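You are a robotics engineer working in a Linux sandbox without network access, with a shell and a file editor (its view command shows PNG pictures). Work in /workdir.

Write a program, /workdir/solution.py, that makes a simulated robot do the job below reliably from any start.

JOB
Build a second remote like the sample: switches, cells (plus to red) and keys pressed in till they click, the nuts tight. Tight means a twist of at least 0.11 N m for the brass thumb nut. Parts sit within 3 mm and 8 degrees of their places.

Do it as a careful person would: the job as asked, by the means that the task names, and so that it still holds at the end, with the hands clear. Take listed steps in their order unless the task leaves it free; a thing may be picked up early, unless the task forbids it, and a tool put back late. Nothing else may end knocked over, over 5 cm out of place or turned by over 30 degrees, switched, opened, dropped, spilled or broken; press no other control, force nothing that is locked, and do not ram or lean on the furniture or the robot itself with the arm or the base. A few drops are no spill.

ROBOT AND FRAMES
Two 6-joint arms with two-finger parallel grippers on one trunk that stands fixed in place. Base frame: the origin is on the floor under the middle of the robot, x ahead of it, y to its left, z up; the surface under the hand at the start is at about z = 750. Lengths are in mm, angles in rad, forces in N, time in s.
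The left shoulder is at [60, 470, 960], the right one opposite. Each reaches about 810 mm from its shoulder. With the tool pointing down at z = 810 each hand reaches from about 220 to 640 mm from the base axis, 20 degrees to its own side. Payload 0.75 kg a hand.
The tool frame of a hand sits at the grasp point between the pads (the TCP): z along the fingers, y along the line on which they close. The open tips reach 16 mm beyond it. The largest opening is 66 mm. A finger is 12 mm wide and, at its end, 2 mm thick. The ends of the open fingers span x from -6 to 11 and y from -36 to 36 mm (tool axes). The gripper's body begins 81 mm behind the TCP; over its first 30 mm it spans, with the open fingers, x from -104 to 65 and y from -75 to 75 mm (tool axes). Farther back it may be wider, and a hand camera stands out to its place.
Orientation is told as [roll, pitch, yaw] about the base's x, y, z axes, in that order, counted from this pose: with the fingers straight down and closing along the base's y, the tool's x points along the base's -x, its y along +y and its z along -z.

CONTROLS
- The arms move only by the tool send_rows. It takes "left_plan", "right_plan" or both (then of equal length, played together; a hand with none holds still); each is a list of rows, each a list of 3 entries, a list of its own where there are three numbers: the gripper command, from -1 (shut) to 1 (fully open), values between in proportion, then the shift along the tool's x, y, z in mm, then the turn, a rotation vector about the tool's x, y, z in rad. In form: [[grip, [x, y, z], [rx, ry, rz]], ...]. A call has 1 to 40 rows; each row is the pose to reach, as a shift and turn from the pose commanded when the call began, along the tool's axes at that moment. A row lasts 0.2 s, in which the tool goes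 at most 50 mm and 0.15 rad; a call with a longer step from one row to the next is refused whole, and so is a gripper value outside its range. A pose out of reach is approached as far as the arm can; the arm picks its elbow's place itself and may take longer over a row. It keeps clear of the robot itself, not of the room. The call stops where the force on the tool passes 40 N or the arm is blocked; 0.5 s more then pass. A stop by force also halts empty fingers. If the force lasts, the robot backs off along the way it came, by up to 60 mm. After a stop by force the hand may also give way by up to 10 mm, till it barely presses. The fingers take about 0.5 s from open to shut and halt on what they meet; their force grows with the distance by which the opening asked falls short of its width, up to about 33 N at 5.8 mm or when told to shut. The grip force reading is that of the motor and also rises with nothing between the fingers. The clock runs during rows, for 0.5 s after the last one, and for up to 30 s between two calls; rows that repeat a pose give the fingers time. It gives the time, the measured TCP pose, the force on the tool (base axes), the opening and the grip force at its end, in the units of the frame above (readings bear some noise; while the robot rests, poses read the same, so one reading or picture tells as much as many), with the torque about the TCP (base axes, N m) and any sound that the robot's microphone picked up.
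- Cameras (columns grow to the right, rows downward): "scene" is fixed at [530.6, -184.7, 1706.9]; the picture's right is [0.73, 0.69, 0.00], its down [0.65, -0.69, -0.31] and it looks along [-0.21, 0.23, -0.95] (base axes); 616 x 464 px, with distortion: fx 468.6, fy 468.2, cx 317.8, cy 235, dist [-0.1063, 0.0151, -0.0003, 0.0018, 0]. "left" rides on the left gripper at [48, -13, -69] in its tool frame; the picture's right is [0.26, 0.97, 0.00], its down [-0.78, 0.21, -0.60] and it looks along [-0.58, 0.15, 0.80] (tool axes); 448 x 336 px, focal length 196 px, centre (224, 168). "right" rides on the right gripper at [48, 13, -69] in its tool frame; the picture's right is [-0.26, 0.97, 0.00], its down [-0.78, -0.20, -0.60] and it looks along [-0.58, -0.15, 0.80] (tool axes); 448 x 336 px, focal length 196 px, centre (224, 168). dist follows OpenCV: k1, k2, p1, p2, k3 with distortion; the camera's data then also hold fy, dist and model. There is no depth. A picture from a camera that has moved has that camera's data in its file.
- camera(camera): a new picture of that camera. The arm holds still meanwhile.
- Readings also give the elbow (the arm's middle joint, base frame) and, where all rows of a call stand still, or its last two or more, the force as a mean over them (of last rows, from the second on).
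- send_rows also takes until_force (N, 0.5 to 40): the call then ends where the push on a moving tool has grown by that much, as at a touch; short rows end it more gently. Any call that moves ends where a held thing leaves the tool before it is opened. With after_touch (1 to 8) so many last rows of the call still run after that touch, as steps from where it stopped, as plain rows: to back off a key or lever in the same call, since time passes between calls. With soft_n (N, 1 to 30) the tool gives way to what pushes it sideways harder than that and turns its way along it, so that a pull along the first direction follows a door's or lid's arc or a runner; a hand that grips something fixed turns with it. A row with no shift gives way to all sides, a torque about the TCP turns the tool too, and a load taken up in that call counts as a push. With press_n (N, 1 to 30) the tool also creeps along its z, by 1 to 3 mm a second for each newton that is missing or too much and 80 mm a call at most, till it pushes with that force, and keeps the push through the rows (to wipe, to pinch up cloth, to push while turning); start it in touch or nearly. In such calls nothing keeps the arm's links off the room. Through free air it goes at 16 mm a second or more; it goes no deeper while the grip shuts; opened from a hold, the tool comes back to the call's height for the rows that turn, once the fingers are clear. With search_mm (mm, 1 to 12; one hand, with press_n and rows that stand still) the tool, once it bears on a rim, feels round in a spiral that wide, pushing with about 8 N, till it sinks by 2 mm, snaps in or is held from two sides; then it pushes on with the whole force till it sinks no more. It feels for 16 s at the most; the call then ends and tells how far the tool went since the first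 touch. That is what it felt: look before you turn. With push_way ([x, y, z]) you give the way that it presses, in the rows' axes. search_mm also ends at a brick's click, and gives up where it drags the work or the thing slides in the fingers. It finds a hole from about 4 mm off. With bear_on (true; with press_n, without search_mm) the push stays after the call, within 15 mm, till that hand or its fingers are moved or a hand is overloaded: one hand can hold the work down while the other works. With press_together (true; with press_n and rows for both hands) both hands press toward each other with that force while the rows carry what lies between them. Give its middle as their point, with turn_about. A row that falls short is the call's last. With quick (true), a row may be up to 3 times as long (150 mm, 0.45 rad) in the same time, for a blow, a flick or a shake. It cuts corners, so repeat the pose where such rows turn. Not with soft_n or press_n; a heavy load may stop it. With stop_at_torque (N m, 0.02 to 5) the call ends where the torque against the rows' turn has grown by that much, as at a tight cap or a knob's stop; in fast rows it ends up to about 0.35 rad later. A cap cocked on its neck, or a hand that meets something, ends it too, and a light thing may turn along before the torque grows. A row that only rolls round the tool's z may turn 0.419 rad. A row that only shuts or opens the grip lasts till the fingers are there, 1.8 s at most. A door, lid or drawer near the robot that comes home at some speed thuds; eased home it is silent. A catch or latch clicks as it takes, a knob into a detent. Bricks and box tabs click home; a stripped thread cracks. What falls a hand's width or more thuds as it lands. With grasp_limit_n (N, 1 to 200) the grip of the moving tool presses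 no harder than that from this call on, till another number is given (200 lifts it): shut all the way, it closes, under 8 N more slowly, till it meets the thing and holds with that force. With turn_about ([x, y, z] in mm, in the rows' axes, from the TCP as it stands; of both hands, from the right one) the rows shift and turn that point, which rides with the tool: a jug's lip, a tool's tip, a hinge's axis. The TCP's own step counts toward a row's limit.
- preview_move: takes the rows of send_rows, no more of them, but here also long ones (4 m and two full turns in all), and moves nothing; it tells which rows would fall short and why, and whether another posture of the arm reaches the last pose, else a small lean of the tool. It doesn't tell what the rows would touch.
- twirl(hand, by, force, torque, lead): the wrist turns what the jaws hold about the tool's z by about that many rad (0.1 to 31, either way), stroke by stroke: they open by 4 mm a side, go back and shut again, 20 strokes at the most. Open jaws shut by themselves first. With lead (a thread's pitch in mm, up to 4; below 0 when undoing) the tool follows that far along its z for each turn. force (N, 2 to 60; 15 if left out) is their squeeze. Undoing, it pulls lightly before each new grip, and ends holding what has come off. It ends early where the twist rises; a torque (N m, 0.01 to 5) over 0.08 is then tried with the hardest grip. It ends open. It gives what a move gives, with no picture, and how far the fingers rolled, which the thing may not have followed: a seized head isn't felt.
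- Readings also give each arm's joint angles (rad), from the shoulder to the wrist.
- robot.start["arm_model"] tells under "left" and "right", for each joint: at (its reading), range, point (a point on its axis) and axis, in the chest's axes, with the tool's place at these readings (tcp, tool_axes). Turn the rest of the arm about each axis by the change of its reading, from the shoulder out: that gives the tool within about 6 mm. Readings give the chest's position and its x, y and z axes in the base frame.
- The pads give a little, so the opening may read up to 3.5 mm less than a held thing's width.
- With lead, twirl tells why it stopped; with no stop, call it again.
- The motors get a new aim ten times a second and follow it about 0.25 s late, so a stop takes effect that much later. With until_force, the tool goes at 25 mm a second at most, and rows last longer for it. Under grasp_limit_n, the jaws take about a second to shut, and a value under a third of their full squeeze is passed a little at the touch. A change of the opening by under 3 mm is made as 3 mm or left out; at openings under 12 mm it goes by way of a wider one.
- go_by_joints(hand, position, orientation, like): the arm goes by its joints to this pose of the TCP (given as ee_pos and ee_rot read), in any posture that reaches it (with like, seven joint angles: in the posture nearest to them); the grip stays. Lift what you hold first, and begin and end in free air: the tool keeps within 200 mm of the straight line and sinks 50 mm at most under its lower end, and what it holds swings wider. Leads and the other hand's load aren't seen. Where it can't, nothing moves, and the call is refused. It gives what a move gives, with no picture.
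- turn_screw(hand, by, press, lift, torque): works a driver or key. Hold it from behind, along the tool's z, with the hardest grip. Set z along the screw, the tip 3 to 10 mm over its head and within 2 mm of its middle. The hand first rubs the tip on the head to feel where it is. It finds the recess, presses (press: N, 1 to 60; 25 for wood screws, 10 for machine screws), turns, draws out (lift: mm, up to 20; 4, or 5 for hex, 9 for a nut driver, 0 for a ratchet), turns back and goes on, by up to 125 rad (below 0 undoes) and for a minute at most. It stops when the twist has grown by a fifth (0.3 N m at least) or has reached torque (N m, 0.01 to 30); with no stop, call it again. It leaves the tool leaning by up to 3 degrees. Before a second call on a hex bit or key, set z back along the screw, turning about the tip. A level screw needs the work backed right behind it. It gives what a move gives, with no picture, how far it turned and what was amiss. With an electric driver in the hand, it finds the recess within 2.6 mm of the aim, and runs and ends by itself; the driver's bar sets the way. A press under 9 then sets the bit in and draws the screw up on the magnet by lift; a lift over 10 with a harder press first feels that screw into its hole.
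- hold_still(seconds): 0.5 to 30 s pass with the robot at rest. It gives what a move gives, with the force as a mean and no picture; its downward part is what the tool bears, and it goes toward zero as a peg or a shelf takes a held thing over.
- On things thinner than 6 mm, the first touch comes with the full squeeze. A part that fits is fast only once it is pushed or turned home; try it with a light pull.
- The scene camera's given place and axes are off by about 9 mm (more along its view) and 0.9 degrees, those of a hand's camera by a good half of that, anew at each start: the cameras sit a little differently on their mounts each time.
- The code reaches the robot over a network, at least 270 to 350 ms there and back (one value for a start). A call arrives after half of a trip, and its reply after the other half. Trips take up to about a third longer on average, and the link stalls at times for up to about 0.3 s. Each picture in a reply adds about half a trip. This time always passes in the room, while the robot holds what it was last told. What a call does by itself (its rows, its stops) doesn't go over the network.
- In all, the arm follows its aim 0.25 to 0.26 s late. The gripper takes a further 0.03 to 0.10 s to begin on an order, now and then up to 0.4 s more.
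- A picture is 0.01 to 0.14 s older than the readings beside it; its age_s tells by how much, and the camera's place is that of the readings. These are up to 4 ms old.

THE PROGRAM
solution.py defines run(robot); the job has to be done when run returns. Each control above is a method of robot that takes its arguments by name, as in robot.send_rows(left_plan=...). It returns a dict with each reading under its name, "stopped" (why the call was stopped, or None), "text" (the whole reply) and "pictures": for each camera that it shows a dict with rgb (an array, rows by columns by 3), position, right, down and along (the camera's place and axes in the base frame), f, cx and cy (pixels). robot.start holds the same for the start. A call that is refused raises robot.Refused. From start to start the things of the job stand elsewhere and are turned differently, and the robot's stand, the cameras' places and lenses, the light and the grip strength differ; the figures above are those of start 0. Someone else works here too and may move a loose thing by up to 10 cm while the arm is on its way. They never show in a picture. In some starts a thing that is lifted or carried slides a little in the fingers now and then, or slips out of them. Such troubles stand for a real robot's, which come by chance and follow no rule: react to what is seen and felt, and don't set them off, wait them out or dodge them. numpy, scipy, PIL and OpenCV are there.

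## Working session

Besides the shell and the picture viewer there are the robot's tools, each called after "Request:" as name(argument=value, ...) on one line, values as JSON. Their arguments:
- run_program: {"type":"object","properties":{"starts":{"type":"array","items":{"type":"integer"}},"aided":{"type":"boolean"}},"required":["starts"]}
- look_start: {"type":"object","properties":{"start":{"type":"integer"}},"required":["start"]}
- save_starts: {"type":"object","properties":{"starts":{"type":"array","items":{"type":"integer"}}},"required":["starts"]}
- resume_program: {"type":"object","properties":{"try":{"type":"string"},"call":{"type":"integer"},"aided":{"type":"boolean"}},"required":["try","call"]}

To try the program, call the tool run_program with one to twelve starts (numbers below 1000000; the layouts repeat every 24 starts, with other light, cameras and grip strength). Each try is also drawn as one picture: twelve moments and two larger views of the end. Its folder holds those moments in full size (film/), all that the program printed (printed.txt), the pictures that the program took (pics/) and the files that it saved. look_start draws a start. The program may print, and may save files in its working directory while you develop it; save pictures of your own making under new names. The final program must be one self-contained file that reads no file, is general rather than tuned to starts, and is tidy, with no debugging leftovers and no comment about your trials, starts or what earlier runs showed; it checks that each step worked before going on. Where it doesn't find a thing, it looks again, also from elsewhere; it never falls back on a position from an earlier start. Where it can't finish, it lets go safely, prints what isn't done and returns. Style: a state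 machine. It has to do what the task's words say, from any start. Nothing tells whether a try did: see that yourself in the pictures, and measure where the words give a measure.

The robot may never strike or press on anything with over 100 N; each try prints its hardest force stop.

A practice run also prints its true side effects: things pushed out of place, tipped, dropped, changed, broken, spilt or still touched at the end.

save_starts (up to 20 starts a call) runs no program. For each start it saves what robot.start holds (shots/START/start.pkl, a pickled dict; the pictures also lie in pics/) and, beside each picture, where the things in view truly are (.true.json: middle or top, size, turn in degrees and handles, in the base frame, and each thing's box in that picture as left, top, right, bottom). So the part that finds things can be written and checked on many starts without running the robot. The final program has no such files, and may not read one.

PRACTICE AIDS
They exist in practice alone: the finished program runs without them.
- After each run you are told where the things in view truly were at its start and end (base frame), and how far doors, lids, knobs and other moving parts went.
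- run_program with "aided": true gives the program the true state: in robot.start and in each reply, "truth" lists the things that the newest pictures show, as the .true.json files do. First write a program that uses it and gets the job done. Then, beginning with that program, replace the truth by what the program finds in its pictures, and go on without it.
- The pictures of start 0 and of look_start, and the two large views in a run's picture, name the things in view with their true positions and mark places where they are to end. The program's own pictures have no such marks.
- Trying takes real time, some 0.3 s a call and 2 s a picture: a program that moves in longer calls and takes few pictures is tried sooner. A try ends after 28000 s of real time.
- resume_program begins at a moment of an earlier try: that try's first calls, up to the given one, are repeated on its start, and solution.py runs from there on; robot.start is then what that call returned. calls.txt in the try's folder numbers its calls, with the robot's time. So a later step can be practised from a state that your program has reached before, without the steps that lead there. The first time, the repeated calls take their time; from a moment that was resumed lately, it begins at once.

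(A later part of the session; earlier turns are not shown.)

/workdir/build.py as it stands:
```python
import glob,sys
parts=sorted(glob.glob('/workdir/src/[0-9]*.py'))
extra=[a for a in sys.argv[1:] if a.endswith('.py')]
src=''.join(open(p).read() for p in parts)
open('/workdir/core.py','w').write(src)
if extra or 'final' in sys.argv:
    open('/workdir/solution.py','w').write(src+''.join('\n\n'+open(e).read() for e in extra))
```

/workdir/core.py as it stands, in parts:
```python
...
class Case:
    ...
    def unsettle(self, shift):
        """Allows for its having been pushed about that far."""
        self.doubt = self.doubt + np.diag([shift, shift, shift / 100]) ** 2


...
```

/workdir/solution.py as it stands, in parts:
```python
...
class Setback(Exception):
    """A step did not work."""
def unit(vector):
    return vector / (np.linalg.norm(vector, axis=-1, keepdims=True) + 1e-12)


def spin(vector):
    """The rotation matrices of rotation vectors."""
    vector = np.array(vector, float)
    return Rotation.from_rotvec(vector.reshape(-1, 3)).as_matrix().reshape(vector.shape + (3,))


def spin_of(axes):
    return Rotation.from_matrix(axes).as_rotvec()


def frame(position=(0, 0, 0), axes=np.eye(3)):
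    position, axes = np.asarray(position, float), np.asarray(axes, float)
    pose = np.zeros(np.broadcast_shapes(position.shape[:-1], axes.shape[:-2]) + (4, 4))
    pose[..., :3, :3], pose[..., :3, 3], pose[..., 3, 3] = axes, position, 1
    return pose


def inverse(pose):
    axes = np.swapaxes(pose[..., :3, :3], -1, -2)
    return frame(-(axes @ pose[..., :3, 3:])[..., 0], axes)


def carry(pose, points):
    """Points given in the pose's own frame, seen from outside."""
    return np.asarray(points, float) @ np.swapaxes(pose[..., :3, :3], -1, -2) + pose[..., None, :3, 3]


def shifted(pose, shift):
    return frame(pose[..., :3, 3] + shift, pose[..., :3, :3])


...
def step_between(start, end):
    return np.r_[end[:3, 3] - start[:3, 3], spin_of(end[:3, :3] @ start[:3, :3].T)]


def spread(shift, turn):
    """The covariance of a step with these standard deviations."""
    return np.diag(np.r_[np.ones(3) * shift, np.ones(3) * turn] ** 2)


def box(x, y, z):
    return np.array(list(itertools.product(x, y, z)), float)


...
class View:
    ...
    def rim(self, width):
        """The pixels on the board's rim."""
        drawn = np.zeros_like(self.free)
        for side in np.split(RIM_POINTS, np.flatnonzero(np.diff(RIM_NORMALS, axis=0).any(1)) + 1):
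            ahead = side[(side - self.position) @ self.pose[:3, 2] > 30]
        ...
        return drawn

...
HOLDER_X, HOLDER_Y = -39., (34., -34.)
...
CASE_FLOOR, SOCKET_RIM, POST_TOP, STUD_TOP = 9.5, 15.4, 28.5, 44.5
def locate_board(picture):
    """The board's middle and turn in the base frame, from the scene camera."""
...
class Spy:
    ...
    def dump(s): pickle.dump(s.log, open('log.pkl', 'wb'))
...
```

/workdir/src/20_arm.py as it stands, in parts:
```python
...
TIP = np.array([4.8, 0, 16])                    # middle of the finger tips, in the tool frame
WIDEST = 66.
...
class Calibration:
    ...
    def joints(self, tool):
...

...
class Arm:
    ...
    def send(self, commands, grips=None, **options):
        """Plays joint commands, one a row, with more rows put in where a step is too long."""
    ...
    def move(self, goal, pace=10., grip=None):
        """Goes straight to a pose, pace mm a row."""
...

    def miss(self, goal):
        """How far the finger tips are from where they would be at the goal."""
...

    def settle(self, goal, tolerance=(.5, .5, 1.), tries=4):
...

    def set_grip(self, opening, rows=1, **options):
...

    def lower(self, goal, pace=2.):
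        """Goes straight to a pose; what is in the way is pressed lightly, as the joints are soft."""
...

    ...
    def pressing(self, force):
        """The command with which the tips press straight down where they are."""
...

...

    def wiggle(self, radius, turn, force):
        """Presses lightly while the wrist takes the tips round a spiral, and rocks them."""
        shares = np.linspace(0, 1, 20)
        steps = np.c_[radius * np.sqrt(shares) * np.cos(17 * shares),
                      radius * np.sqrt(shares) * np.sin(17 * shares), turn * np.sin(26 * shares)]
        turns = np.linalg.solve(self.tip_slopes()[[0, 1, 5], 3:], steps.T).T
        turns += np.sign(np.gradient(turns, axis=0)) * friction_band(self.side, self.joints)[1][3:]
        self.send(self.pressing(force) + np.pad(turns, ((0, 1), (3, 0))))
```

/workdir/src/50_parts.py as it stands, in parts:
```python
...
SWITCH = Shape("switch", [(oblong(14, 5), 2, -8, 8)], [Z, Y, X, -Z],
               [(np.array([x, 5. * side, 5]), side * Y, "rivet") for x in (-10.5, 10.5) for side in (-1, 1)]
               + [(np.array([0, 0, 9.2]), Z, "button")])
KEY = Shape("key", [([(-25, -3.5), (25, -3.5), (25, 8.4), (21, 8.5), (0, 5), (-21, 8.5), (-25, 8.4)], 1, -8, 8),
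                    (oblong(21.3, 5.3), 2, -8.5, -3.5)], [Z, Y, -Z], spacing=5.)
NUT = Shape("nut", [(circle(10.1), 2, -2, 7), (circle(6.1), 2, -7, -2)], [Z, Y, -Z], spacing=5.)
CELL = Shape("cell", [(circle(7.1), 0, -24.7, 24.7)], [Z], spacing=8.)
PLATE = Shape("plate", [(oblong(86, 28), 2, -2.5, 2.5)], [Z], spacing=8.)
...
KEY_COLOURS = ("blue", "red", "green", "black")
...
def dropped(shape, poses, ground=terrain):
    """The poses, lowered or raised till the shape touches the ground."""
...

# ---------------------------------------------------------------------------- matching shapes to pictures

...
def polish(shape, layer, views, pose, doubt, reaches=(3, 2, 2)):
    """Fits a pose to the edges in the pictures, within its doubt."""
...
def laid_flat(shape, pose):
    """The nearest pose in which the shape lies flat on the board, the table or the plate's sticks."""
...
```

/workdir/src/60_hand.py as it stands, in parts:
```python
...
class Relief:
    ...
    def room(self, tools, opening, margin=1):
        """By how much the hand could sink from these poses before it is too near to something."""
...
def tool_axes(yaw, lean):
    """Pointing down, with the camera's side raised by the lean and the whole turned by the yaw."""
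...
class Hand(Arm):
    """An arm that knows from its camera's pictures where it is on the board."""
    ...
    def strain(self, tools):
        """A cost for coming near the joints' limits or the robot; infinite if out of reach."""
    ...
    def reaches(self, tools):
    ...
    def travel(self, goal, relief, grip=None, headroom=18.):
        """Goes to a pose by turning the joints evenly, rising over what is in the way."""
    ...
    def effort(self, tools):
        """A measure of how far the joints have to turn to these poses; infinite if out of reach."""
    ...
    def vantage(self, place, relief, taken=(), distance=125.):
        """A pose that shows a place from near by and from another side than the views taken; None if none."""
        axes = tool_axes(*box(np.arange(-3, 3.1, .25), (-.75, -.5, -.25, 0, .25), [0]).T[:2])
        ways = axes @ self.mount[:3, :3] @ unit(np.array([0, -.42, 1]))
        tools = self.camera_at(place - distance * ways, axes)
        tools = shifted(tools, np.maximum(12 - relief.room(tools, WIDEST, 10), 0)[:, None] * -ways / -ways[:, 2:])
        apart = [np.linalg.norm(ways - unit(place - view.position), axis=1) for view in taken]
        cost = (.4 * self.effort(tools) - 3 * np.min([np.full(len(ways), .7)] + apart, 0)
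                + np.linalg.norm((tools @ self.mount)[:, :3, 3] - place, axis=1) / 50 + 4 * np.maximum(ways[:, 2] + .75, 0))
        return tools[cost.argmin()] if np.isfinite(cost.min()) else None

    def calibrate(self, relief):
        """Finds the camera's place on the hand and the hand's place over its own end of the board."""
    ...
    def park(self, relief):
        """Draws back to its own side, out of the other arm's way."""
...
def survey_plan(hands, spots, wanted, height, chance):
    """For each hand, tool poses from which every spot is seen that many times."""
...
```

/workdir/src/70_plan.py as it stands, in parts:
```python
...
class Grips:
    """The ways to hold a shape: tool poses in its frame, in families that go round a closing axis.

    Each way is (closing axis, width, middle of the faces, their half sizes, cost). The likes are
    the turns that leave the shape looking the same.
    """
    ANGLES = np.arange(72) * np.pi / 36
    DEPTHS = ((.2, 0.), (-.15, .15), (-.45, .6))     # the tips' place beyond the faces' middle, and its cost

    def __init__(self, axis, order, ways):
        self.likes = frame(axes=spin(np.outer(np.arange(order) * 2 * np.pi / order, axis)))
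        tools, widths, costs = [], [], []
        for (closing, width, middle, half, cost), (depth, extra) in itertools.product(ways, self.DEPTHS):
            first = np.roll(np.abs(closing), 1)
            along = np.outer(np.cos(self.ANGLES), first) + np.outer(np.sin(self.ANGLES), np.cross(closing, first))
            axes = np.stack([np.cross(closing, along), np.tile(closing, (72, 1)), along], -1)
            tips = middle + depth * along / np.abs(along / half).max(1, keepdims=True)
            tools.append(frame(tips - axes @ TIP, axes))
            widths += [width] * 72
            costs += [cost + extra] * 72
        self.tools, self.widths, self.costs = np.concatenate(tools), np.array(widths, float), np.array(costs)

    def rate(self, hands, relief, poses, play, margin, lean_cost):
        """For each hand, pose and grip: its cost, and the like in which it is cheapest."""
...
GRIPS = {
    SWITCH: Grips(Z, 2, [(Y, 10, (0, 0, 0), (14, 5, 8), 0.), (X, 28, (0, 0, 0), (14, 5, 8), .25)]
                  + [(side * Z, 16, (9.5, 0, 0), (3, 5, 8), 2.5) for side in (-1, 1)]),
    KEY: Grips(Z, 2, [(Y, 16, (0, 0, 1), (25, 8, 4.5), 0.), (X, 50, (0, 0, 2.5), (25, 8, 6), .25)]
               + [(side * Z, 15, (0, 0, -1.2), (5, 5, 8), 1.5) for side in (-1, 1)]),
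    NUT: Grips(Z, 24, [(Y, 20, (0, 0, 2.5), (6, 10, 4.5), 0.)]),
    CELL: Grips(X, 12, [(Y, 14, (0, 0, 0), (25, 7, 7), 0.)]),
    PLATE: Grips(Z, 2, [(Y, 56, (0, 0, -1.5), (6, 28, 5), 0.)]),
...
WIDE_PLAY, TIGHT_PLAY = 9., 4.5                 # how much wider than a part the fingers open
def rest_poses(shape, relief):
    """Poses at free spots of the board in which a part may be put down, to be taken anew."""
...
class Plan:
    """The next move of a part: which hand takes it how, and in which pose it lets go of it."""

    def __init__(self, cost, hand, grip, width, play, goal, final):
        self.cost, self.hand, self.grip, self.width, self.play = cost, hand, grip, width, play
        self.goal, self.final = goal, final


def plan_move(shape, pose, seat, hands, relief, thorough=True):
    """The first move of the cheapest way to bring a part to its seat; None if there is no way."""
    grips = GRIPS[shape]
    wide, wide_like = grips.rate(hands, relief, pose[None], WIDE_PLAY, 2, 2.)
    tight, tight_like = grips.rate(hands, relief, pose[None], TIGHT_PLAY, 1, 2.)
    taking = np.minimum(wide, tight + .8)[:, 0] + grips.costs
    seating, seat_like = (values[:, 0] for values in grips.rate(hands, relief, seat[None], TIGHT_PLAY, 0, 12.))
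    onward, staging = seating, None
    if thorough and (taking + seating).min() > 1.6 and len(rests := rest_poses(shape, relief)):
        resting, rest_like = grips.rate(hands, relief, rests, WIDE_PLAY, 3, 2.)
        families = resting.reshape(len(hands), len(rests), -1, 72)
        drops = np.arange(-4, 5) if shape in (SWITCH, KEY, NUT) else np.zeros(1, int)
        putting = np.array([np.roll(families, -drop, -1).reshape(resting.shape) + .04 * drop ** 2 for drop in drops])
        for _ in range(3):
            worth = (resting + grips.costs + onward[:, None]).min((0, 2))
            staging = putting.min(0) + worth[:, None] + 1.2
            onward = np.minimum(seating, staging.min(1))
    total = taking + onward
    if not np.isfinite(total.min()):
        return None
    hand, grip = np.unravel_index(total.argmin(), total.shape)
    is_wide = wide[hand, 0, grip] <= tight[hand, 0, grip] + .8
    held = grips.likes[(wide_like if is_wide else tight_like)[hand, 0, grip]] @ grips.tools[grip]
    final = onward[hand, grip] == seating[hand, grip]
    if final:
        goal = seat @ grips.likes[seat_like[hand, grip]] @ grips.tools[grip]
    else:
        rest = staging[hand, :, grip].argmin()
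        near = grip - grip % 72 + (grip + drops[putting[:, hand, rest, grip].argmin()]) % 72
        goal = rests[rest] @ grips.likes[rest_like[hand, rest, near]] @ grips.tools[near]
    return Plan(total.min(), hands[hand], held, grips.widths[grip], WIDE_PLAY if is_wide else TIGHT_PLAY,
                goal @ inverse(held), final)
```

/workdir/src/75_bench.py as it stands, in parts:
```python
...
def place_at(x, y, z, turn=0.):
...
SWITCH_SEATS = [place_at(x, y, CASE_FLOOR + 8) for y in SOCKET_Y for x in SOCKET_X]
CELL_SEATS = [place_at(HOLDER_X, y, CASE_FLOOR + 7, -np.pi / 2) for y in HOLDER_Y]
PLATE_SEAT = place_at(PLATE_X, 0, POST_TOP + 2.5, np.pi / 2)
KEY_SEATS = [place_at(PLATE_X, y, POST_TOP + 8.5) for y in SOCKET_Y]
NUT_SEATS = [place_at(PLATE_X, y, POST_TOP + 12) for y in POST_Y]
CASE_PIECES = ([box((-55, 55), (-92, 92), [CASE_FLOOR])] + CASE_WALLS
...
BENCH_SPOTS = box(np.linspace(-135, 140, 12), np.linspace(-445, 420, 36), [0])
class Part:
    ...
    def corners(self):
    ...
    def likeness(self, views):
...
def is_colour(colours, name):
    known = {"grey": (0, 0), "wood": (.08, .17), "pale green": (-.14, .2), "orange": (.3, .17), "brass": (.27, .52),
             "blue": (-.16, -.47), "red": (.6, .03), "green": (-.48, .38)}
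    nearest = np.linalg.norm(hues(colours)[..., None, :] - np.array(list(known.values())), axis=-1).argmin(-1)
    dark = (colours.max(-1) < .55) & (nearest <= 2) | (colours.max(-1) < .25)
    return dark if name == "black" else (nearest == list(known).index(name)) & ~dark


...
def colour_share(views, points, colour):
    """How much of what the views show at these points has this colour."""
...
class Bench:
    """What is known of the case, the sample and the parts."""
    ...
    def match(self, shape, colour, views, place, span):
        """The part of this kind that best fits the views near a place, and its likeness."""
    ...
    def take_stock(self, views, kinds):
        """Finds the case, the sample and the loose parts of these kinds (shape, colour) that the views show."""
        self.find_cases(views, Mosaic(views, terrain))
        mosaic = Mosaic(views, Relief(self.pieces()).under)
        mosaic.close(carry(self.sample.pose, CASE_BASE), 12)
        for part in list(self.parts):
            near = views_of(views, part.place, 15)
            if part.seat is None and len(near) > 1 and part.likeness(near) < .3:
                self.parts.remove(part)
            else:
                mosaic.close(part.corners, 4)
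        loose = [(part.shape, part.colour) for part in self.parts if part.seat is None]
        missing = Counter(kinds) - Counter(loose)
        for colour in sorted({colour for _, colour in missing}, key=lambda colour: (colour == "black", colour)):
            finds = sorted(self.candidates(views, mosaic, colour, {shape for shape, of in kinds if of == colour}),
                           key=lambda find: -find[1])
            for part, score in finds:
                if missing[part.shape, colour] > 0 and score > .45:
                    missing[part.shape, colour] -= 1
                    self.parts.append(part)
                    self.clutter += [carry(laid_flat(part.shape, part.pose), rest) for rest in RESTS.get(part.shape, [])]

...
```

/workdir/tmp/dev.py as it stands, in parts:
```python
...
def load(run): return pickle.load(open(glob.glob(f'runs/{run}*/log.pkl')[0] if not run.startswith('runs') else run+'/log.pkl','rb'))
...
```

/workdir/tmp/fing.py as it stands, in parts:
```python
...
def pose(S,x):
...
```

```bash
cd /workdir; python3 - <<'E'
def sub(path, old, new, count=1):
    s=open(path).read(); assert old in s, (path, old); open(path,'w').write(s.replace(old,new,count))
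p='src/70_plan.py'
sub(p,'''    """The next move of a part: which hand takes it how, and in which pose it lets go of it."""

    def __init__(self, cost, hand, grip, width, play, goal, final):
        self.cost, self.hand, self.grip, self.width, self.play = cost, hand, grip, width, play
        self.goal, self.final = goal, final


def plan_move(shape, pose, seat, hands, relief, thorough=True):
    """The first move of the cheapest way to bring a part to its seat; None if there is no way."""
''','''    """The next move of a part: which hand takes it how, and in which pose it lets go of it.

    The seat is the number of the seat that this move reaches, or None if the part is put down on the way.
    """

    def __init__(self, hand, grip, width, play, goal, seat):
        self.hand, self.grip, self.width, self.play = hand, grip, width, play
        self.goal, self.seat = goal, seat


def plan_move(shape, pose, seats, hands, relief):
    """The first move of the cheapest way to bring a part to one of the seats."""
''')
sub(p,'''    seating, seat_like = (values[:, 0] for values in grips.rate(hands, relief, seat[None], TIGHT_PLAY, 0, 12.))
    onward, staging = seating, None
    if thorough and (taking''','''    fitting, seat_like = grips.rate(hands, relief, seats, TIGHT_PLAY, 0, 12.)
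    onward = seating = fitting.min(1)
    if (taking''')
sub(p,'''        return None
    hand, grip''','''        raise Setback(f"there is no way to grip and fit the {shape.name}")
    hand, grip''')
sub(p,'''    final = onward[hand, grip] == seating[hand, grip]
    if final:
        goal = seat @ grips.likes[seat_like[hand, grip]] @ grips.tools[grip]
''','''    seat = fitting[hand, :, grip].argmin() if onward[hand, grip] == seating[hand, grip] else None
    if seat is not None:
        goal = seats[seat] @ grips.likes[seat_like[hand, seat, grip]] @ grips.tools[grip]
''')
sub(p,'''    return Plan(total.min(), hands[hand], held, grips.widths[grip], WIDE_PLAY if is_wide else TIGHT_PLAY,
                goal @ inverse(held), final)
''','''    return Plan(hands[hand], held, grips.widths[grip], WIDE_PLAY if is_wide else TIGHT_PLAY, goal @ inverse(held), seat)


def plan_rest(shape, held, hand, opening, relief):
    """The pose in which to put down a part that lies like this in the hand."""
    poses = (rest_poses(shape, relief)[:, None] @ GRIPS[shape].likes).reshape(-1, 4, 4)
    tools = poses @ inverse(held)
    poses, tools = poses[tools[:, 2, 2] < -.6], tools[tools[:, 2, 2] < -.6]
    cost = (hand.strain(tools) + 2 * tools[:, 2, 2] + .3 * np.minimum(hand.effort(tools), 9)
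            + np.maximum(-relief.room(tools, opening, 3), 0))
    if not np.isfinite(cost.min(initial=np.inf)):
        raise Setback(f"there is no room to put the {shape.name} down")
    return poses[cost.argmin()]
''')
sub(p,'''    CELL: Grips(X, 12, [(Y, 14, (0, 0, 0), (25, 7, 7), 0.)]),''','''    CELL: Grips(X, 12, [(Y, 14, (0, 0, 0), (6, 7, 7), 0.)], ((.4, 0.), (.25, .3))),''')
sub(p,'''    DEPTHS = ((.2, 0.), (-.15, .15), (-.45, .6))     # the tips' place beyond the faces' middle, and its cost

    def __init__(self, axis, order, ways):''','''
    def __init__(self, axis, order, ways, depths=((.2, 0.), (-.15, .15), (-.45, .6))):''')
sub(p,'itertools.product(ways, self.DEPTHS)','itertools.product(ways, depths)')
sub(p,'''    Each way is (closing axis, width, middle of the faces, their half sizes, cost). The likes are
    the turns that leave the shape looking the same.''','''    Each way is (closing axis, width, middle of the faces, their half sizes, cost), and each depth is
    (how far the tips go beyond that middle, as a share of the half size, cost). The likes are the
    turns that leave the shape looking the same.''')
b='src/75_bench.py'
sub(b,'place_at(HOLDER_X, y, CASE_FLOOR + 7, -np.pi / 2)','place_at(HOLDER_X, y + .5, CASE_FLOOR + 7.6, -np.pi / 2)')
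sub(b,'POST_TOP + 8.5)','POST_TOP + 9)')
sub(b,'POST_TOP + 12)','POST_TOP + 12.3)')
E
cat > src/80_job.py <<'E'


# ---------------------------------------------------------------------------- the job

class Fit:
    """How parts of one shape go into the case; the heights count from their seats."""

    def __init__(self, entry, release=0., clicks=True, play=1.):
        self.entry = entry                      # where the part first meets the case
        self.release = release                  # where the fingers have to let go of it
        self.clicks, self.play = clicks, play


FITS = {SWITCH: Fit(5.9), CELL: Fit(12., 3.), PLATE: Fit(16., clicks=False, play=2.), KEY: Fit(5.),
        NUT: Fit(11., 11., clicks=False)}
KINDS = ([(SWITCH, "black")] * 8 + [(CELL, "orange")] * 2 + [(PLATE, "pale green")]
         + [(KEY, colour) for colour in KEY_COLOURS] + [(NUT, "brass")] * 2)


class Job:
    """A state machine: each state is a method that returns the next state."""

    def __init__(self, robot):
        self.robot, self.bench = robot, Bench()
        self.chance = np.random.default_rng(0)
        self.hands, self.hand = [], None
        self.todo = None                        # the seats yet to be filled, in order: (shape, colour, seat)
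        self.spots = BENCH_SPOTS                # what the next survey has to show
        self.part = self.plan = self.held = self.seat = None
        self.views = []
        self.setbacks = self.surveys = 0

    # ------------------------------------------------------------------------ shared steps

    def use(self, hand):
        """Makes this the hand at work, with the other one out of its way."""
        if self.hand not in (None, hand):
            self.hand.park(self.bench.relief())
        self.hand = hand
        return hand

    def look(self):
        return self.hand.look(self.bench.case)

    def open_seats(self):
        return [seat for shape, colour, seat in self.todo if (shape, colour) == (self.part.shape, self.part.colour)]

    def make_plan(self):
        seats = self.bench.case.pose @ np.array(self.open_seats())
        self.plan = plan_move(self.part.shape, self.part.pose, shifted(seats, FITS[self.part.shape].release * Z),
                              self.hands, self.bench.relief(self.part))

    def lose_part(self, place):
        """Forgets where the part was, and has the next survey look round this place."""
        self.bench.parts.remove(self.part)
        self.part = None
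        self.spots = BENCH_SPOTS[np.linalg.norm(BENCH_SPOTS[:, :2] - place[:2], axis=1) < 125]

    def hold(self, held):
        self.held = held
        self.hand.load = carry(held, np.vstack([self.part.shape.corners, self.part.shape.points]))

    def regard(self, view):
        """Finds how the part lies in the fingers now."""
        part, tool = self.part, self.hand.tool
        if self.hand.opening < self.plan.width - 4:
            raise Setback(f"the {part.shape.name} has slipped out")
        self.hold(fit_held(part.shape, part.layer, view, tool, self.held))
        part.pose = tool @ self.held

    def let_go(self, play):
        """Opens the fingers and takes them straight up."""
        hand = self.hand
        hand.relax()
        hand.set_grip(min(self.plan.width + play, WIDEST), 2)
        hand.load = np.zeros((0, 3))
        self.held = None
        hand.move(shifted(hand.tool, 24 * Z), 5)

    def over_seat(self, height):
        """The tool pose that holds the part this high over its seat."""
        return shifted(self.bench.case.pose @ self.seat @ inverse(self.held), height * Z)

    def height(self):
        """How high the part in the fingers is over its seat."""
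        return (self.hand.tool @ self.held)[2, 3] - self.seat[2, 3]

    def press_till_click(self, forces):
        hand = self.hand
        for force in forces:
            if "snap" not in hand.heard and hand.force[2] < 31:
                hand.press(force)
        self.bench.case.unsettle(2)
        return "snap" in hand.heard

    # ------------------------------------------------------------------------ the states

    def set_up(self):
        board = locate_board(self.robot.start["pictures"]["scene"])
        self.hands = [Hand(self.robot, name, board) for name in ("left", "right")]
        self.hand = self.hands[1]
        for hand in self.hands:
            self.use(hand).calibrate(self.bench.relief())
        return self.survey

    def survey(self):
        """Takes pictures of the spots in question and finds the things in them."""
        spots, self.spots, views = self.spots, BENCH_SPOTS, []
        self.surveys += 1
        relief = self.bench.relief()
        plans = survey_plan(self.hands, spots, 3, 185, self.chance)
        for hand in sorted(self.hands, key=lambda hand: hand is not self.hand):
            tools = list(plans[hand])
            while tools:
                self.use(hand).travel(tools.pop(hand.effort(np.array(tools)).argmin()), relief, WIDEST)
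                views.append(hand.look())
        self.bench.take_stock(views, [(shape, colour) for shape, colour, _ in self.todo] if self.todo else KINDS)
        if self.todo is None:
            kinds = KINDS[:11] + [(KEY, colour) for colour in self.bench.order] + KINDS[15:]
            seats = SWITCH_SEATS + CELL_SEATS + [PLATE_SEAT] + KEY_SEATS + NUT_SEATS
            self.todo = [(*kind, seat) for kind, seat in zip(kinds, seats)]
        return self.choose

    def choose(self):
        """Picks the next part: switches, cells, the plate, keys, nuts."""
        self.part, self.views = None, []
        if not self.todo:
            return self.finish
        kinds = [(shape, colour) for shape, colour, _ in self.todo if shape is self.todo[0][0]]
        loose = [part for part in self.bench.parts if part.seat is None and (part.shape, part.colour) in kinds]
        if not loose:
            raise Setback(f"no loose {kinds[0][0].name} is in sight")
        self.part = min(loose, key=lambda part: (part.setbacks, np.linalg.norm(part.place - self.bench.case.pose[:3, 3])))
        self.make_plan()
        self.use(self.plan.hand)
        return self.inspect

    def inspect(self):
        """Looks at the part from near by, to find just how it lies."""
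        part, hand, self.views = self.part, self.hand, []
        relief = self.bench.relief()
        for _ in range(4):
            tool = hand.vantage(part.place, relief, self.views, max(125, 2 * part.shape.radius))
            hand.travel(tool, relief, WIDEST)
            self.views.append(self.look())
            if len(self.views) > 1:
                found, score = self.bench.match(part.shape, part.colour, self.views, part.place, 6.)
                if score > .55:
                    part.pose = plus_first(self.views, found.pose, part.pose) if part.shape is CELL else found.pose
                    self.make_plan()
                    return self.take
        print(f"The {part.colour} {part.shape.name} is not where it was; looking round.")
        self.lose_part(part.place)
        return self.survey

    def take(self):
        part, plan = self.part, self.plan
        hand = self.use(plan.hand)
        tool = part.pose @ plan.grip
        up = unit(Z - tool[2, 1] * tool[:3, 1])
        hand.travel(shifted(tool, 20 * up), self.bench.relief(), min(plan.width + plan.play, WIDEST))
        view = self.look()
        part.pose = polish(part.shape, part.layer, self.views + [view, view], part.pose, spread(.7, .02))
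        if colour_share([view], carry(part.pose, part.shape.corners * .4), part.colour) < .4:
            raise Setback(f"the {part.shape.name} is no longer under the fingers")
        tool = part.pose @ plan.grip
        hand.move(shifted(tool, 7 * up), 7)
        hand.settle(shifted(tool, 7 * up), (.8, .8, 2), 2)
        hand.move(tool, 3)
        hand.settle(tool, (1., 1., 1.), 2)
        if np.abs(hand.miss(tool)).max() > 2.5:
            raise Setback(f"the fingers do not get down round the {part.shape.name}")
        hand.set_grip(0, 3)
        if not plan.width - 4 < hand.opening < plan.width + 2:
            hand.set_grip(min(plan.width + plan.play, WIDEST), 2)
            raise Setback(f"the fingers missed the {part.shape.name}")
        self.hold(squeezed(inverse(hand.tool) @ part.pose, inverse(plan.grip)))
        hand.move(shifted(hand.tool, 22 * up), 6)
        if plan.seat is None:
            return self.put_down
        self.seat = shifted(inverse(self.bench.case.pose) @ plan.goal, -FITS[part.shape].release * Z)
        self.seat = self.open_seats()[plan.seat] @ nearest_like(part.shape, inverse(self.open_seats()[plan.seat]) @ self.seat)
        return self.align

    def put_down(self):
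        """Puts the part on a free spot of the board, to take it anew."""
        part, plan, hand = self.part, self.plan, self.hand
        hand.travel(shifted(plan.goal @ inverse(self.held), 15 * Z), self.bench.relief(part))
        view = self.look()
        self.regard(view)
        goal = dropped(part.shape, plan.goal) @ inverse(self.held)
        hand.move(shifted(goal, 4 * Z), 6)
        hand.lower(shifted(goal, -.3 * Z))
        part.pose = laid_flat(part.shape, hand.tool @ self.held)
        self.let_go(plan.play)
        return self.inspect

    def set_aside(self):
        opening = min(self.plan.width + self.plan.play, WIDEST)
        self.plan.goal = plan_rest(self.part.shape, self.held, self.hand, opening, self.bench.relief(self.part))
        return self.put_down

    def align(self):
        """Brings the part just over its seat, by what the camera shows of both."""
        hand, fit = self.hand, FITS[self.part.shape]
        relief = self.bench.relief(self.part)
        hand.travel(self.over_seat(fit.entry + 11), relief)
        for _ in range(2):
            view = self.look()
            self.regard(view)
            if view.case_marks < 40:
                raise Setback("the case is not where it was")
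            seated = self.over_seat(fit.release)
            if not hand.reaches(seated) or relief.room(seated, self.plan.width + 2, 0) < -2 or seated[2, 2] > -.9:
                raise Setback(f"the {self.part.shape.name} has slid too far in the fingers")
            hand.move(self.over_seat(fit.entry + 2.5), 3)
        hand.settle(self.over_seat(fit.entry + 2.5), (.45, .45, 1.5), 4)
        return self.screw_on if self.part.shape is NUT else self.insert

    def insert(self):
        """Lowers the part, feeling round for the way in if it stands on the rim."""
        hand, fit = self.hand, FITS[self.part.shape]
        hand.heard = ""
        hand.lower(self.over_seat(fit.entry - 3))
        self.bench.case.unsettle(2)
        for radius in (.9, 1.8, None):
            if self.height() < fit.entry - 1.4:
                break
            if radius is None:
                raise Setback(f"the {self.part.shape.name} does not go in")
            hand.wiggle(radius * fit.play, radius / self.part.shape.radius / 2, 2.5)
        hand.lower(shifted(hand.tool, (fit.release - self.height()) * Z))
        return self.press

    def press(self):
        """Presses the part home in the fingers, if they have room for that."""
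        fit = FITS[self.part.shape]
        clicked = fit.clicks and not fit.release and self.press_till_click((8, 13, 18, 22))
        self.part.pose = self.hand.tool @ self.held
        self.let_go(TIGHT_PLAY)
        return self.check if clicked or not fit.clicks else self.poke

    def poke(self):
        """Presses the part home with the finger tips."""
        hand, part = self.hand, self.part
        self.look()
        seat = self.bench.case.pose @ self.seat
        top = carry(seat, part.shape.corners[np.abs(part.shape.corners[:, 0]) < (9 if part.shape is KEY else 99)])[:, 2].max()
        axes = tool_axes(np.arctan2(seat[1, 0], seat[0, 0]) + np.array([.5, -.5]) * np.pi, np.zeros(2))
        tools = frame(np.r_[seat[:2, 3], top] - axes @ TIP, axes)
        tool = tools[(hand.effort(tools) + hand.strain(tools)).argmin()]
        hand.travel(shifted(tool, 14 * Z), self.bench.relief(), 13)
        self.look()
        hand.move(shifted(tool, 5 * Z), 4)
        hand.settle(shifted(tool, 5 * Z), (.7, .7, 2), 2)
        hand.lower(tool)
        self.press_till_click((8, 14, 20, 25, 29))
        hand.relax()
        hand.move(shifted(hand.tool, 24 * Z), 5)
        return self.check

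    def check(self):
        """Makes sure that the part sits in its seat."""
        hand, part, views = self.hand, self.part, []
        relief = self.bench.relief()
        for _ in range(2):
            hand.travel(hand.vantage(part.place, relief, views, max(125, 2 * part.shape.radius)), relief, WIDEST)
            views.append(self.look())
        seat = self.bench.case.pose @ self.seat
        part.pose = polish(part.shape, part.layer, views, seat, spread(2, .05), (4, 3, 2))
        off = step_between(seat, part.pose)
        print("check", part.shape.name, hand.heard, off.round(2), round(part.likeness(views), 2), self.bench.case.pose[:2, 3].round(1))
        part.seat = self.seat
        self.todo.pop(next(k for k, (shape, _, seat) in enumerate(self.todo)
                           if shape is part.shape and np.linalg.norm(seat[:3, 3] - self.seat[:3, 3]) < 1))
        return self.choose

    def screw_on(self):
        return None

    def recover(self):
        """Takes the hand up and goes on from what is left."""
        hand = self.hand
        self.setbacks += 1
        if self.part:
            self.part.setbacks += 1
        hand.relax()
        hand.move(shifted(hand.tool, 20 * Z), 5)
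        if self.held is not None and hand.opening > self.plan.width - 4:
            return self.set_aside
        if self.held is not None:
            hand.load, self.held = np.zeros((0, 3)), None
            self.lose_part(hand.tool[:3, 3])
        return self.choose if self.part else self.survey

    def finish(self):
        self.hand.park(self.bench.relief())
E
cat >> src/50_parts.py <<'E'


def fit_held(shape, layer, view, tool, held):
    """How a part lies in the fingers, allowing for its having slid between them."""
    to_board = np.kron(np.eye(2), tool[:3, :3])
    kept = polish(shape, layer, [view], tool @ held, to_board @ spread([.7, .3, .5], [.01, .012, .012]) @ to_board.T)
    steps = np.insert(box(np.arange(-9, 9.1, 1.5), np.arange(-4, 8.1, 2), np.arange(-.45, .46, .09)), [1, 2, 3], 0, 1)
    poses = tool @ frame(held[:3, 3] + steps[:, :3], spin(steps[:, 3:]) @ held[:3, :3])
    scores = likeness(shape, layer, view, poses, 1.6) - np.abs(steps) @ [.01, 0, .015, 0, .2, 0]
    slid = polish(shape, layer, [view], poses[scores.argmax()],
                  to_board @ spread([1.5, .3, 1.5], [.01, .06, .02]) @ to_board.T, (4, 3, 2))
    gain = np.diff(likeness(shape, layer, view, np.array([kept, slid])))[0]
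    return inverse(tool) @ (slid if gain > .15 else kept)


def plus_first(views, pose, before):
    """A cell's pose with its x axis toward the plus end."""
    return pose if pose[:3, 0] @ before[:3, 0] > 0 else pose @ frame(axes=spin(np.pi * Z))
E
cat >> src/70_plan.py <<'E'


def squeezed(found, planned):
    """How a part lies in the fingers once they have shut: centred on them and square to them."""
    held = frame(found[:3, 3], spin(spin_of(found[:3, :3] @ planned[:3, :3].T)[1] * Y) @ planned[:3, :3])
    held[1, 3] = planned[1, 3]
    return held


def nearest_like(shape, pose):
    likes = GRIPS[shape].likes
    return likes[(likes[:, :3, :3] * pose[:3, :3]).sum((1, 2)).argmax()]
E
python3 - <<'E'
def sub(path, old, new, count=1):
    s=open(path).read(); assert old in s, (path, old); open(path,'w').write(s.replace(old,new,count))
sub('/workdir/src/20_arm.py','''    def wiggle(''','''    def relax(self):
        """Takes all push off the joints."""
        self.send([self.pressing(0)])

    def wiggle(''')
h='/workdir/src/60_hand.py'
sub(h,'''than the views taken; None if none."""''','''than the views taken."""''')
sub(h,'''        return tools[cost.argmin()] if np.isfinite(cost.min()) else None''','''        if not np.isfinite(cost.min()):
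            raise Setback(f"the {self.name} hand cannot get a view of the place")
        return tools[cost.argmin()]''')
sub('/workdir/src/75_bench.py','''                    self.parts.append(part)
''','''                    if part.shape is CELL:
                        part.pose = plus_first(views, part.pose, CELL_SEATS[0])
                    self.parts.append(part)
''')
E
cat > exp/drive.py <<'E'
import pickle, traceback, time, io, copy
np.set_printoptions(precision=2, suppress=True, linewidth=200)
class Spy:
    """Logs every call."""
    def __init__(s, robot):
        s._r = robot; s.start = robot.start; s.Refused = robot.Refused; s.log = [('start', {}, robot.start)]; s.n = 0
    def __getattr__(s, name):
        f = getattr(s._r, name)
        def g(**kw):
            r = f(**kw); s.n += 1; q = dict(r)
            if q.get('pictures'): q['pictures'] = {k: dict(p, rgb=cv2.imencode('.png', p['rgb'], [cv2.IMWRITE_PNG_COMPRESSION, 1])[1]) for k, p in q['pictures'].items()}
            s.log.append((name, kw, q)); return r
        return g
    def note(s, tag, data): s.log.append(('note', tag, data))
CONST = {'SWITCH': SWITCH, 'KEY': KEY, 'NUT': NUT, 'CELL': CELL, 'PLATE': PLATE}
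def freeze(job):
    class P(pickle.Pickler):
        def persistent_id(s, o):
            if isinstance(o, Spy): return 'robot'
            if isinstance(o, Shape): return o.name.upper()
            if isinstance(o, type) and o.__name__ in globals() and o.__module__ == Job.__module__: return 'class ' + o.__name__
    views, job.views = job.views, []
    f = io.BytesIO(); P(f).dump(job); job.views = views; return f.getvalue()
def thaw(data, robot, names=None):
    names = names or globals()
    class U(pickle.Unpickler):
        def persistent_load(s, k): return robot if k == 'robot' else names[k.split()[-1]]
    return U(io.BytesIO(data)).load()
def watch(robot):
    place = Hand.place
    def logged(h, shot, case=None, *a):
        before = h.calibration.tool(shot[1]); cb = case and case.pose
        v = place(h, shot, case, *a); job = robot.job; p = job.part
        idx = max(i for i, e in enumerate(robot.log) if e[0] == 'camera' and h.name in e[2]['pictures'] and np.allclose(e[2]['pictures'][h.name]['position'], shot[0]['position']))
        robot.note('look', dict(tag=robot.state, hand=h.name, idx=idx, opening=shot[2], pose=v.pose, mount=h.mount, case=case and case.pose, cb=cb, marks=(v.board_marks, v.case_marks), step=step_between(before, h.calibration.tool(shot[1])), part=p and (p.shape.name, p.layer, p.pose), held=job.held, n=robot.n))
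        return v
    Hand.place = logged
def run(robot):
    spy = Spy(robot); watch(spy)
    try:
        if RESUME:
            name, call = RESUME
            if callable(name): name = name(robot)
            st = [c for c in pickle.load(open(f'/workdir/runs/{name}/states.pkl', 'rb')) if c[0] <= call][-1]
            assert st[0] == call, st[:2]
            job = thaw(st[2], spy); state = getattr(job, st[1]); spy.n = call
        else:
            job = Job(spy); state = job.set_up
        spy.job = job; states = []
        state = globals().get('patch', lambda j, s: s)(job, state)
        while state:
            spy.state = state.__name__
            states.append((spy.n, state.__name__, freeze(job))); spy.note('state', (spy.n, state.__name__))
            if STOP(job, state.__name__, len(states)): break
            try: state = state()
            except Setback as trouble:
                print(f'[{spy.n}] {spy.state}: {trouble}'[:200]); spy.note('setback', str(trouble)); state = job.recover
    except Exception: print(traceback.format_exc()[-1200:])
    finally:
        pickle.dump(spy.log, open('log.pkl', 'wb')); pickle.dump(states, open('states.pkl', 'wb'))
RESUME = None
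def STOP(job, state, n): return job.setbacks > 5
E
cat > exp/cfg.py <<'E'
def STOP(job, state, n): return job.setbacks > 3 or (job.todo and len(job.todo) < 15)
E
python3 build.py exp/drive.py exp/cfg.py; python3 -c "
import ast;ast.parse(open('solution.py').read())"
```

```text
(no output)
```

Request:
run_program(starts=[48,49,51,68])

```text
start 48: the program ran to its end; ended at 511 s after 226 calls; force stops 0; side effects: none; picture: runs/015_start48/film.png
truly, at the start (base frame, mm): clear key plate middle [434.0, -70.0, 770.0], turned -90.0 degrees; key switch middle [286.0, 24.0, 764.0], turned 84.0 degrees; key switch middle [255.0, 68.0, 755.0], turned 164.0 degrees; key switch middle [472.0, 275.0, 764.0], turned 28.0 degrees; key switch middle [350.0, 320.0, 764.0], turned -63.0 degrees; key switch middle [473.0, 160.0, 764.0], turned -38.0 degrees; key switch middle [450.0, 343.0, 764.0], turned -15.0 degrees; key switch middle [253.0, 259.0, 759.0], turned 174.0 degrees; key switch middle [407.0, 272.0, 764.0], turned 160.0 degrees; orange cell middle [439.0, -215.0, 766.0], turned -90.0 degrees; orange cell middle [391.0, -215.0, 766.0], turned -90.0 degrees; brass thumb nut middle [361.0, -282.0, 760.0], turned -1.0 degrees; brass thumb nut middle [472.0, -267.0, 766.0], turned -160.0 degrees; blue rocker key middle [279.0, -30.0, 768.0], turned 1.0 degrees; red rocker key middle [279.0, -181.0, 768.0], turned -55.0 degrees; green rocker key middle [291.0, -262.0, 768.0], turned 156.0 degrees
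truly, at the end (base frame, mm): clear key plate middle [434.0, -70.0, 770.0], turned -90.0 degrees; key switch middle [286.0, 24.0, 764.0], turned 84.0 degrees; key switch middle [416.0, 169.0, 778.0], turned 90.0 degrees; key switch middle [472.0, 275.0, 764.0], turned 29.0 degrees; key switch middle [350.0, 320.0, 764.0], turned -64.0 degrees; key switch middle [416.0, 203.0, 778.0], turned -90.0 degrees; key switch middle [450.0, 343.0, 764.0], turned -15.0 degrees; key switch middle [253.0, 259.0, 759.0], turned 174.0 degrees; key switch middle [382.0, 203.0, 778.0], turned -90.0 degrees; orange cell middle [439.0, -215.0, 766.0], turned -90.0 degrees; orange cell middle [391.0, -215.0, 766.0], turned -90.0 degrees; brass thumb nut middle [361.0, -282.0, 760.0], turned -1.0 degrees; brass thumb nut middle [472.0, -267.0, 766.0], turned -160.0 degrees; blue rocker key middle [279.0, -30.0, 768.0], turned 1.0 degrees; red rocker key middle [279.0, -181.0, 768.0], turned -55.0 degrees; green rocker key middle [291.0, -262.0, 768.0], turned 156.0 degrees
check switch snap [ 0.01 -0.28  0.24 -0.03  0.01  0.01] 1.16 [8.7 1.2]
check switch snap [-0.37 -0.26  0.27 -0.02  0.02  0.01] 1.12 [7.4 2.4]
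check switch snap [ 0.15 -0.17 -0.01 -0.01  0.    0.  ] 1.11 [9.1 1.9]

start 49: the program ran to its end; ended at 526 s after 237 calls; force stops 0; side effects: none; picture: runs/015_start49/film.png
truly, at the start (base frame, mm): clear key plate middle [384.0, -120.0, 770.0], turned -90.0 degrees; key switch middle [211.0, -32.0, 761.0], turned -180.0 degrees; key switch middle [224.0, 231.0, 764.0], turned -172.0 degrees; key switch middle [224.0, 341.0, 764.0], turned 146.0 degrees; key switch middle [296.0, -43.0, 764.0], turned 30.0 degrees; key switch middle [282.0, 266.0, 764.0], turned 139.0 degrees; key switch middle [401.0, 234.0, 764.0], turned -95.0 degrees; key switch middle [248.0, 97.0, 764.0], turned -148.0 degrees; key switch middle [245.0, 182.0, 764.0], turned -143.0 degrees; orange cell middle [389.0, -265.0, 766.0], turned -90.0 degrees; orange cell middle [341.0, -265.0, 766.0], turned -90.0 degrees; brass thumb nut middle [221.0, -293.0, 766.0], turned 106.0 degrees; brass thumb nut middle [289.0, -232.0, 766.0], turned -167.0 degrees; blue rocker key middle [256.0, -112.0, 768.0], turned -145.0 degrees; red rocker key middle [229.0, 48.0, 768.0], turned -48.0 degrees; green rocker key middle [439.0, -285.0, 759.0], turned -176.0 degrees
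truly, at the end (base frame, mm): clear key plate middle [384.0, -120.0, 770.0], turned -90.0 degrees; key switch middle [211.0, -32.0, 761.0], turned -180.0 degrees; key switch middle [224.0, 231.0, 764.0], turned -172.0 degrees; key switch middle [224.0, 341.0, 764.0], turned 146.0 degrees; key switch middle [330.0, 152.0, 778.0], turned 91.0 degrees; key switch middle [282.0, 266.0, 764.0], turned 138.0 degrees; key switch middle [401.0, 234.0, 764.0], turned -93.0 degrees; key switch middle [364.0, 153.0, 778.0], turned 91.0 degrees; key switch middle [364.0, 119.0, 778.0], turned -90.0 degrees; orange cell middle [389.0, -265.0, 766.0], turned -90.0 degrees; orange cell middle [341.0, -265.0, 766.0], turned -90.0 degrees; brass thumb nut middle [221.0, -293.0, 766.0], turned 106.0 degrees; brass thumb nut middle [289.0, -232.0, 766.0], turned -167.0 degrees; blue rocker key middle [256.0, -112.0, 768.0], turned -145.0 degrees; red rocker key middle [229.0, 48.0, 768.0], turned -48.0 degrees; green rocker key middle [439.0, -285.0, 759.0], turned -176.0 degrees
truly, parts that move: left pad reverse key slides from 0 (shut) to 2 (open) mm: -0 at the start, -0 to -0 on the way, -0 at the end
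check switch snap [ 0.23  0.72 -0.83 -0.01  0.01  0.  ] 1.12 [ 8.6 -0.1]
check switch snap [ 0.22 -0.07 -1.04 -0.04 -0.   -0.01] 1.23 [ 7.6 -0.6]
check switch snap [-0.3   0.23 -0.2  -0.01  0.    0.01] 1.04 [7.9 1.3]

start 51: the program ran to its end; ended at 509 s after 229 calls; force stops 0; side effects: none; picture: runs/015_start51/film.png
truly, at the start (base frame, mm): clear key plate middle [534.0, 30.0, 770.0], turned -90.0 degrees; key switch middle [607.0, 227.0, 755.0], turned 171.0 degrees; key switch middle [373.0, 164.0, 764.0], turned 154.0 degrees; key switch middle [487.0, 377.0, 764.0], turned 113.0 degrees; key switch middle [374.0, 281.0, 764.0], turned 179.0 degrees; key switch middle [368.0, 464.0, 764.0], turned 178.0 degrees; key switch middle [379.0, 370.0, 764.0], turned -159.0 degrees; key switch middle [430.0, 377.0, 764.0], turned 175.0 degrees; key switch middle [395.0, 509.0, 764.0], turned 173.0 degrees; orange cell middle [539.0, -115.0, 766.0], turned -90.0 degrees; orange cell middle [491.0, -115.0, 766.0], turned -90.0 degrees; brass thumb nut middle [591.0, -160.0, 757.0], turned -125.0 degrees; brass thumb nut middle [381.0, -76.0, 766.0], turned 85.0 degrees; blue rocker key middle [399.0, 72.0, 768.0], turned 33.0 degrees; red rocker key middle [451.0, 93.0, 768.0], turned -170.0 degrees; green rocker key middle [439.0, -89.0, 768.0], turned 71.0 degrees
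truly, at the end (base frame, mm): clear key plate middle [534.0, 30.0, 770.0], turned -90.0 degrees; key switch middle [479.0, 304.0, 778.0], turned 91.0 degrees; key switch middle [373.0, 164.0, 764.0], turned 154.0 degrees; key switch middle [514.0, 270.0, 778.0], turned -90.0 degrees; key switch middle [513.0, 304.0, 778.0], turned -90.0 degrees; key switch middle [368.0, 465.0, 764.0], turned 179.0 degrees; key switch middle [379.0, 370.0, 764.0], turned -159.0 degrees; key switch middle [430.0, 377.0, 764.0], turned 175.0 degrees; key switch middle [395.0, 509.0, 764.0], turned 173.0 degrees; orange cell middle [539.0, -115.0, 766.0], turned -90.0 degrees; orange cell middle [491.0, -115.0, 766.0], turned -90.0 degrees; brass thumb nut middle [591.0, -160.0, 757.0], turned -125.0 degrees; brass thumb nut middle [381.0, -76.0, 766.0], turned 85.0 degrees; blue rocker key middle [399.0, 72.0, 768.0], turned 33.0 degrees; green rocker key middle [439.0, -89.0, 768.0], turned 71.0 degrees; black rocker key middle [387.0, 223.0, 768.0], turned -18.0 degrees
check switch snap [ 0.12  0.2  -0.48 -0.02  0.02  0.01] 1.11 [9.2 1. ]
check switch snap [-0.02 -0.44  0.27 -0.03  0.01  0.01] 1.07 [7.7 2.5]
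check switch snap [ 0.32  0.08 -0.42 -0.01  0.01  0.01] 1.05 [6.9 3.4]

start 68: the program ran to its end; ended at 707 s after 300 calls; force stops 0; side effects: none; picture: runs/015_start68/film.png
truly, at the start (base frame, mm): clear key plate middle [384.0, 30.0, 770.0], turned -90.0 degrees; key switch middle [449.0, 163.0, 755.0], turned 100.0 degrees; key switch middle [413.0, 283.0, 764.0], turned -161.0 degrees; key switch middle [350.0, 418.0, 764.0], turned 19.0 degrees; key switch middle [213.0, 521.0, 761.0], turned -180.0 degrees; key switch middle [444.0, 237.0, 759.0], turned -7.0 degrees; key switch middle [442.0, 327.0, 760.0], turned 0.0 degrees; key switch middle [255.0, 253.0, 764.0], turned 150.0 degrees; key switch middle [446.0, 439.0, 755.0], turned -169.0 degrees; orange cell middle [389.0, -115.0, 766.0], turned -90.0 degrees; orange cell middle [341.0, -115.0, 766.0], turned -90.0 degrees; brass thumb nut middle [226.0, -148.0, 766.0], turned 84.0 degrees; brass thumb nut middle [301.0, -181.0, 760.0], turned -178.0 degrees; blue rocker key middle [451.0, -104.0, 758.0], turned -62.0 degrees; red rocker key middle [270.0, 18.0, 768.0], turned 93.0 degrees; green rocker key middle [318.0, -39.0, 768.0], turned 44.0 degrees
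truly, at the end (base frame, mm): clear key plate middle [384.0, 30.0, 770.0], turned -90.0 degrees; key switch middle [362.0, 270.0, 778.0], turned -90.0 degrees; key switch middle [362.0, 304.0, 778.0], turned -90.0 degrees; key switch middle [350.0, 418.0, 764.0], turned 20.0 degrees; key switch middle [212.0, 521.0, 761.0], turned -180.0 degrees; key switch middle [328.0, 304.0, 778.0], turned -90.0 degrees; key switch middle [250.0, 223.0, 764.0], turned 152.0 degrees; key switch middle [446.0, 439.0, 755.0], turned -169.0 degrees; orange cell middle [389.0, -115.0, 766.0], turned -90.0 degrees; orange cell middle [341.0, -115.0, 766.0], turned -90.0 degrees; brass thumb nut middle [226.0, -148.0, 766.0], turned 84.0 degrees; brass thumb nut middle [301.0, -181.0, 760.0], turned -178.0 degrees; blue rocker key middle [451.0, -104.0, 758.0], turned -62.0 degrees; red rocker key middle [270.0, 18.0, 768.0], turned 93.0 degrees; green rocker key middle [318.0, -39.0, 768.0], turned 44.0 degrees; black rocker key middle [236.0, 187.0, 768.0], turned 71.0 degrees
[89] take: the switch is no longer under the fingers
check switch snap [ 0.39 -0.56  0.42 -0.04 -0.   -0.01] 1.19 [8.6 0.2]
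check switch snap [ 0.14 -0.28  0.28 -0.04 -0.01 -0.01] 1.34 [7.4 1.4]
[226] choose: there is no way to grip and fit the switch
check switch snap [ 0.08 -0.48  0.2  -0.01  0.02  0.01] 1.12 [5.5 3.5]
```

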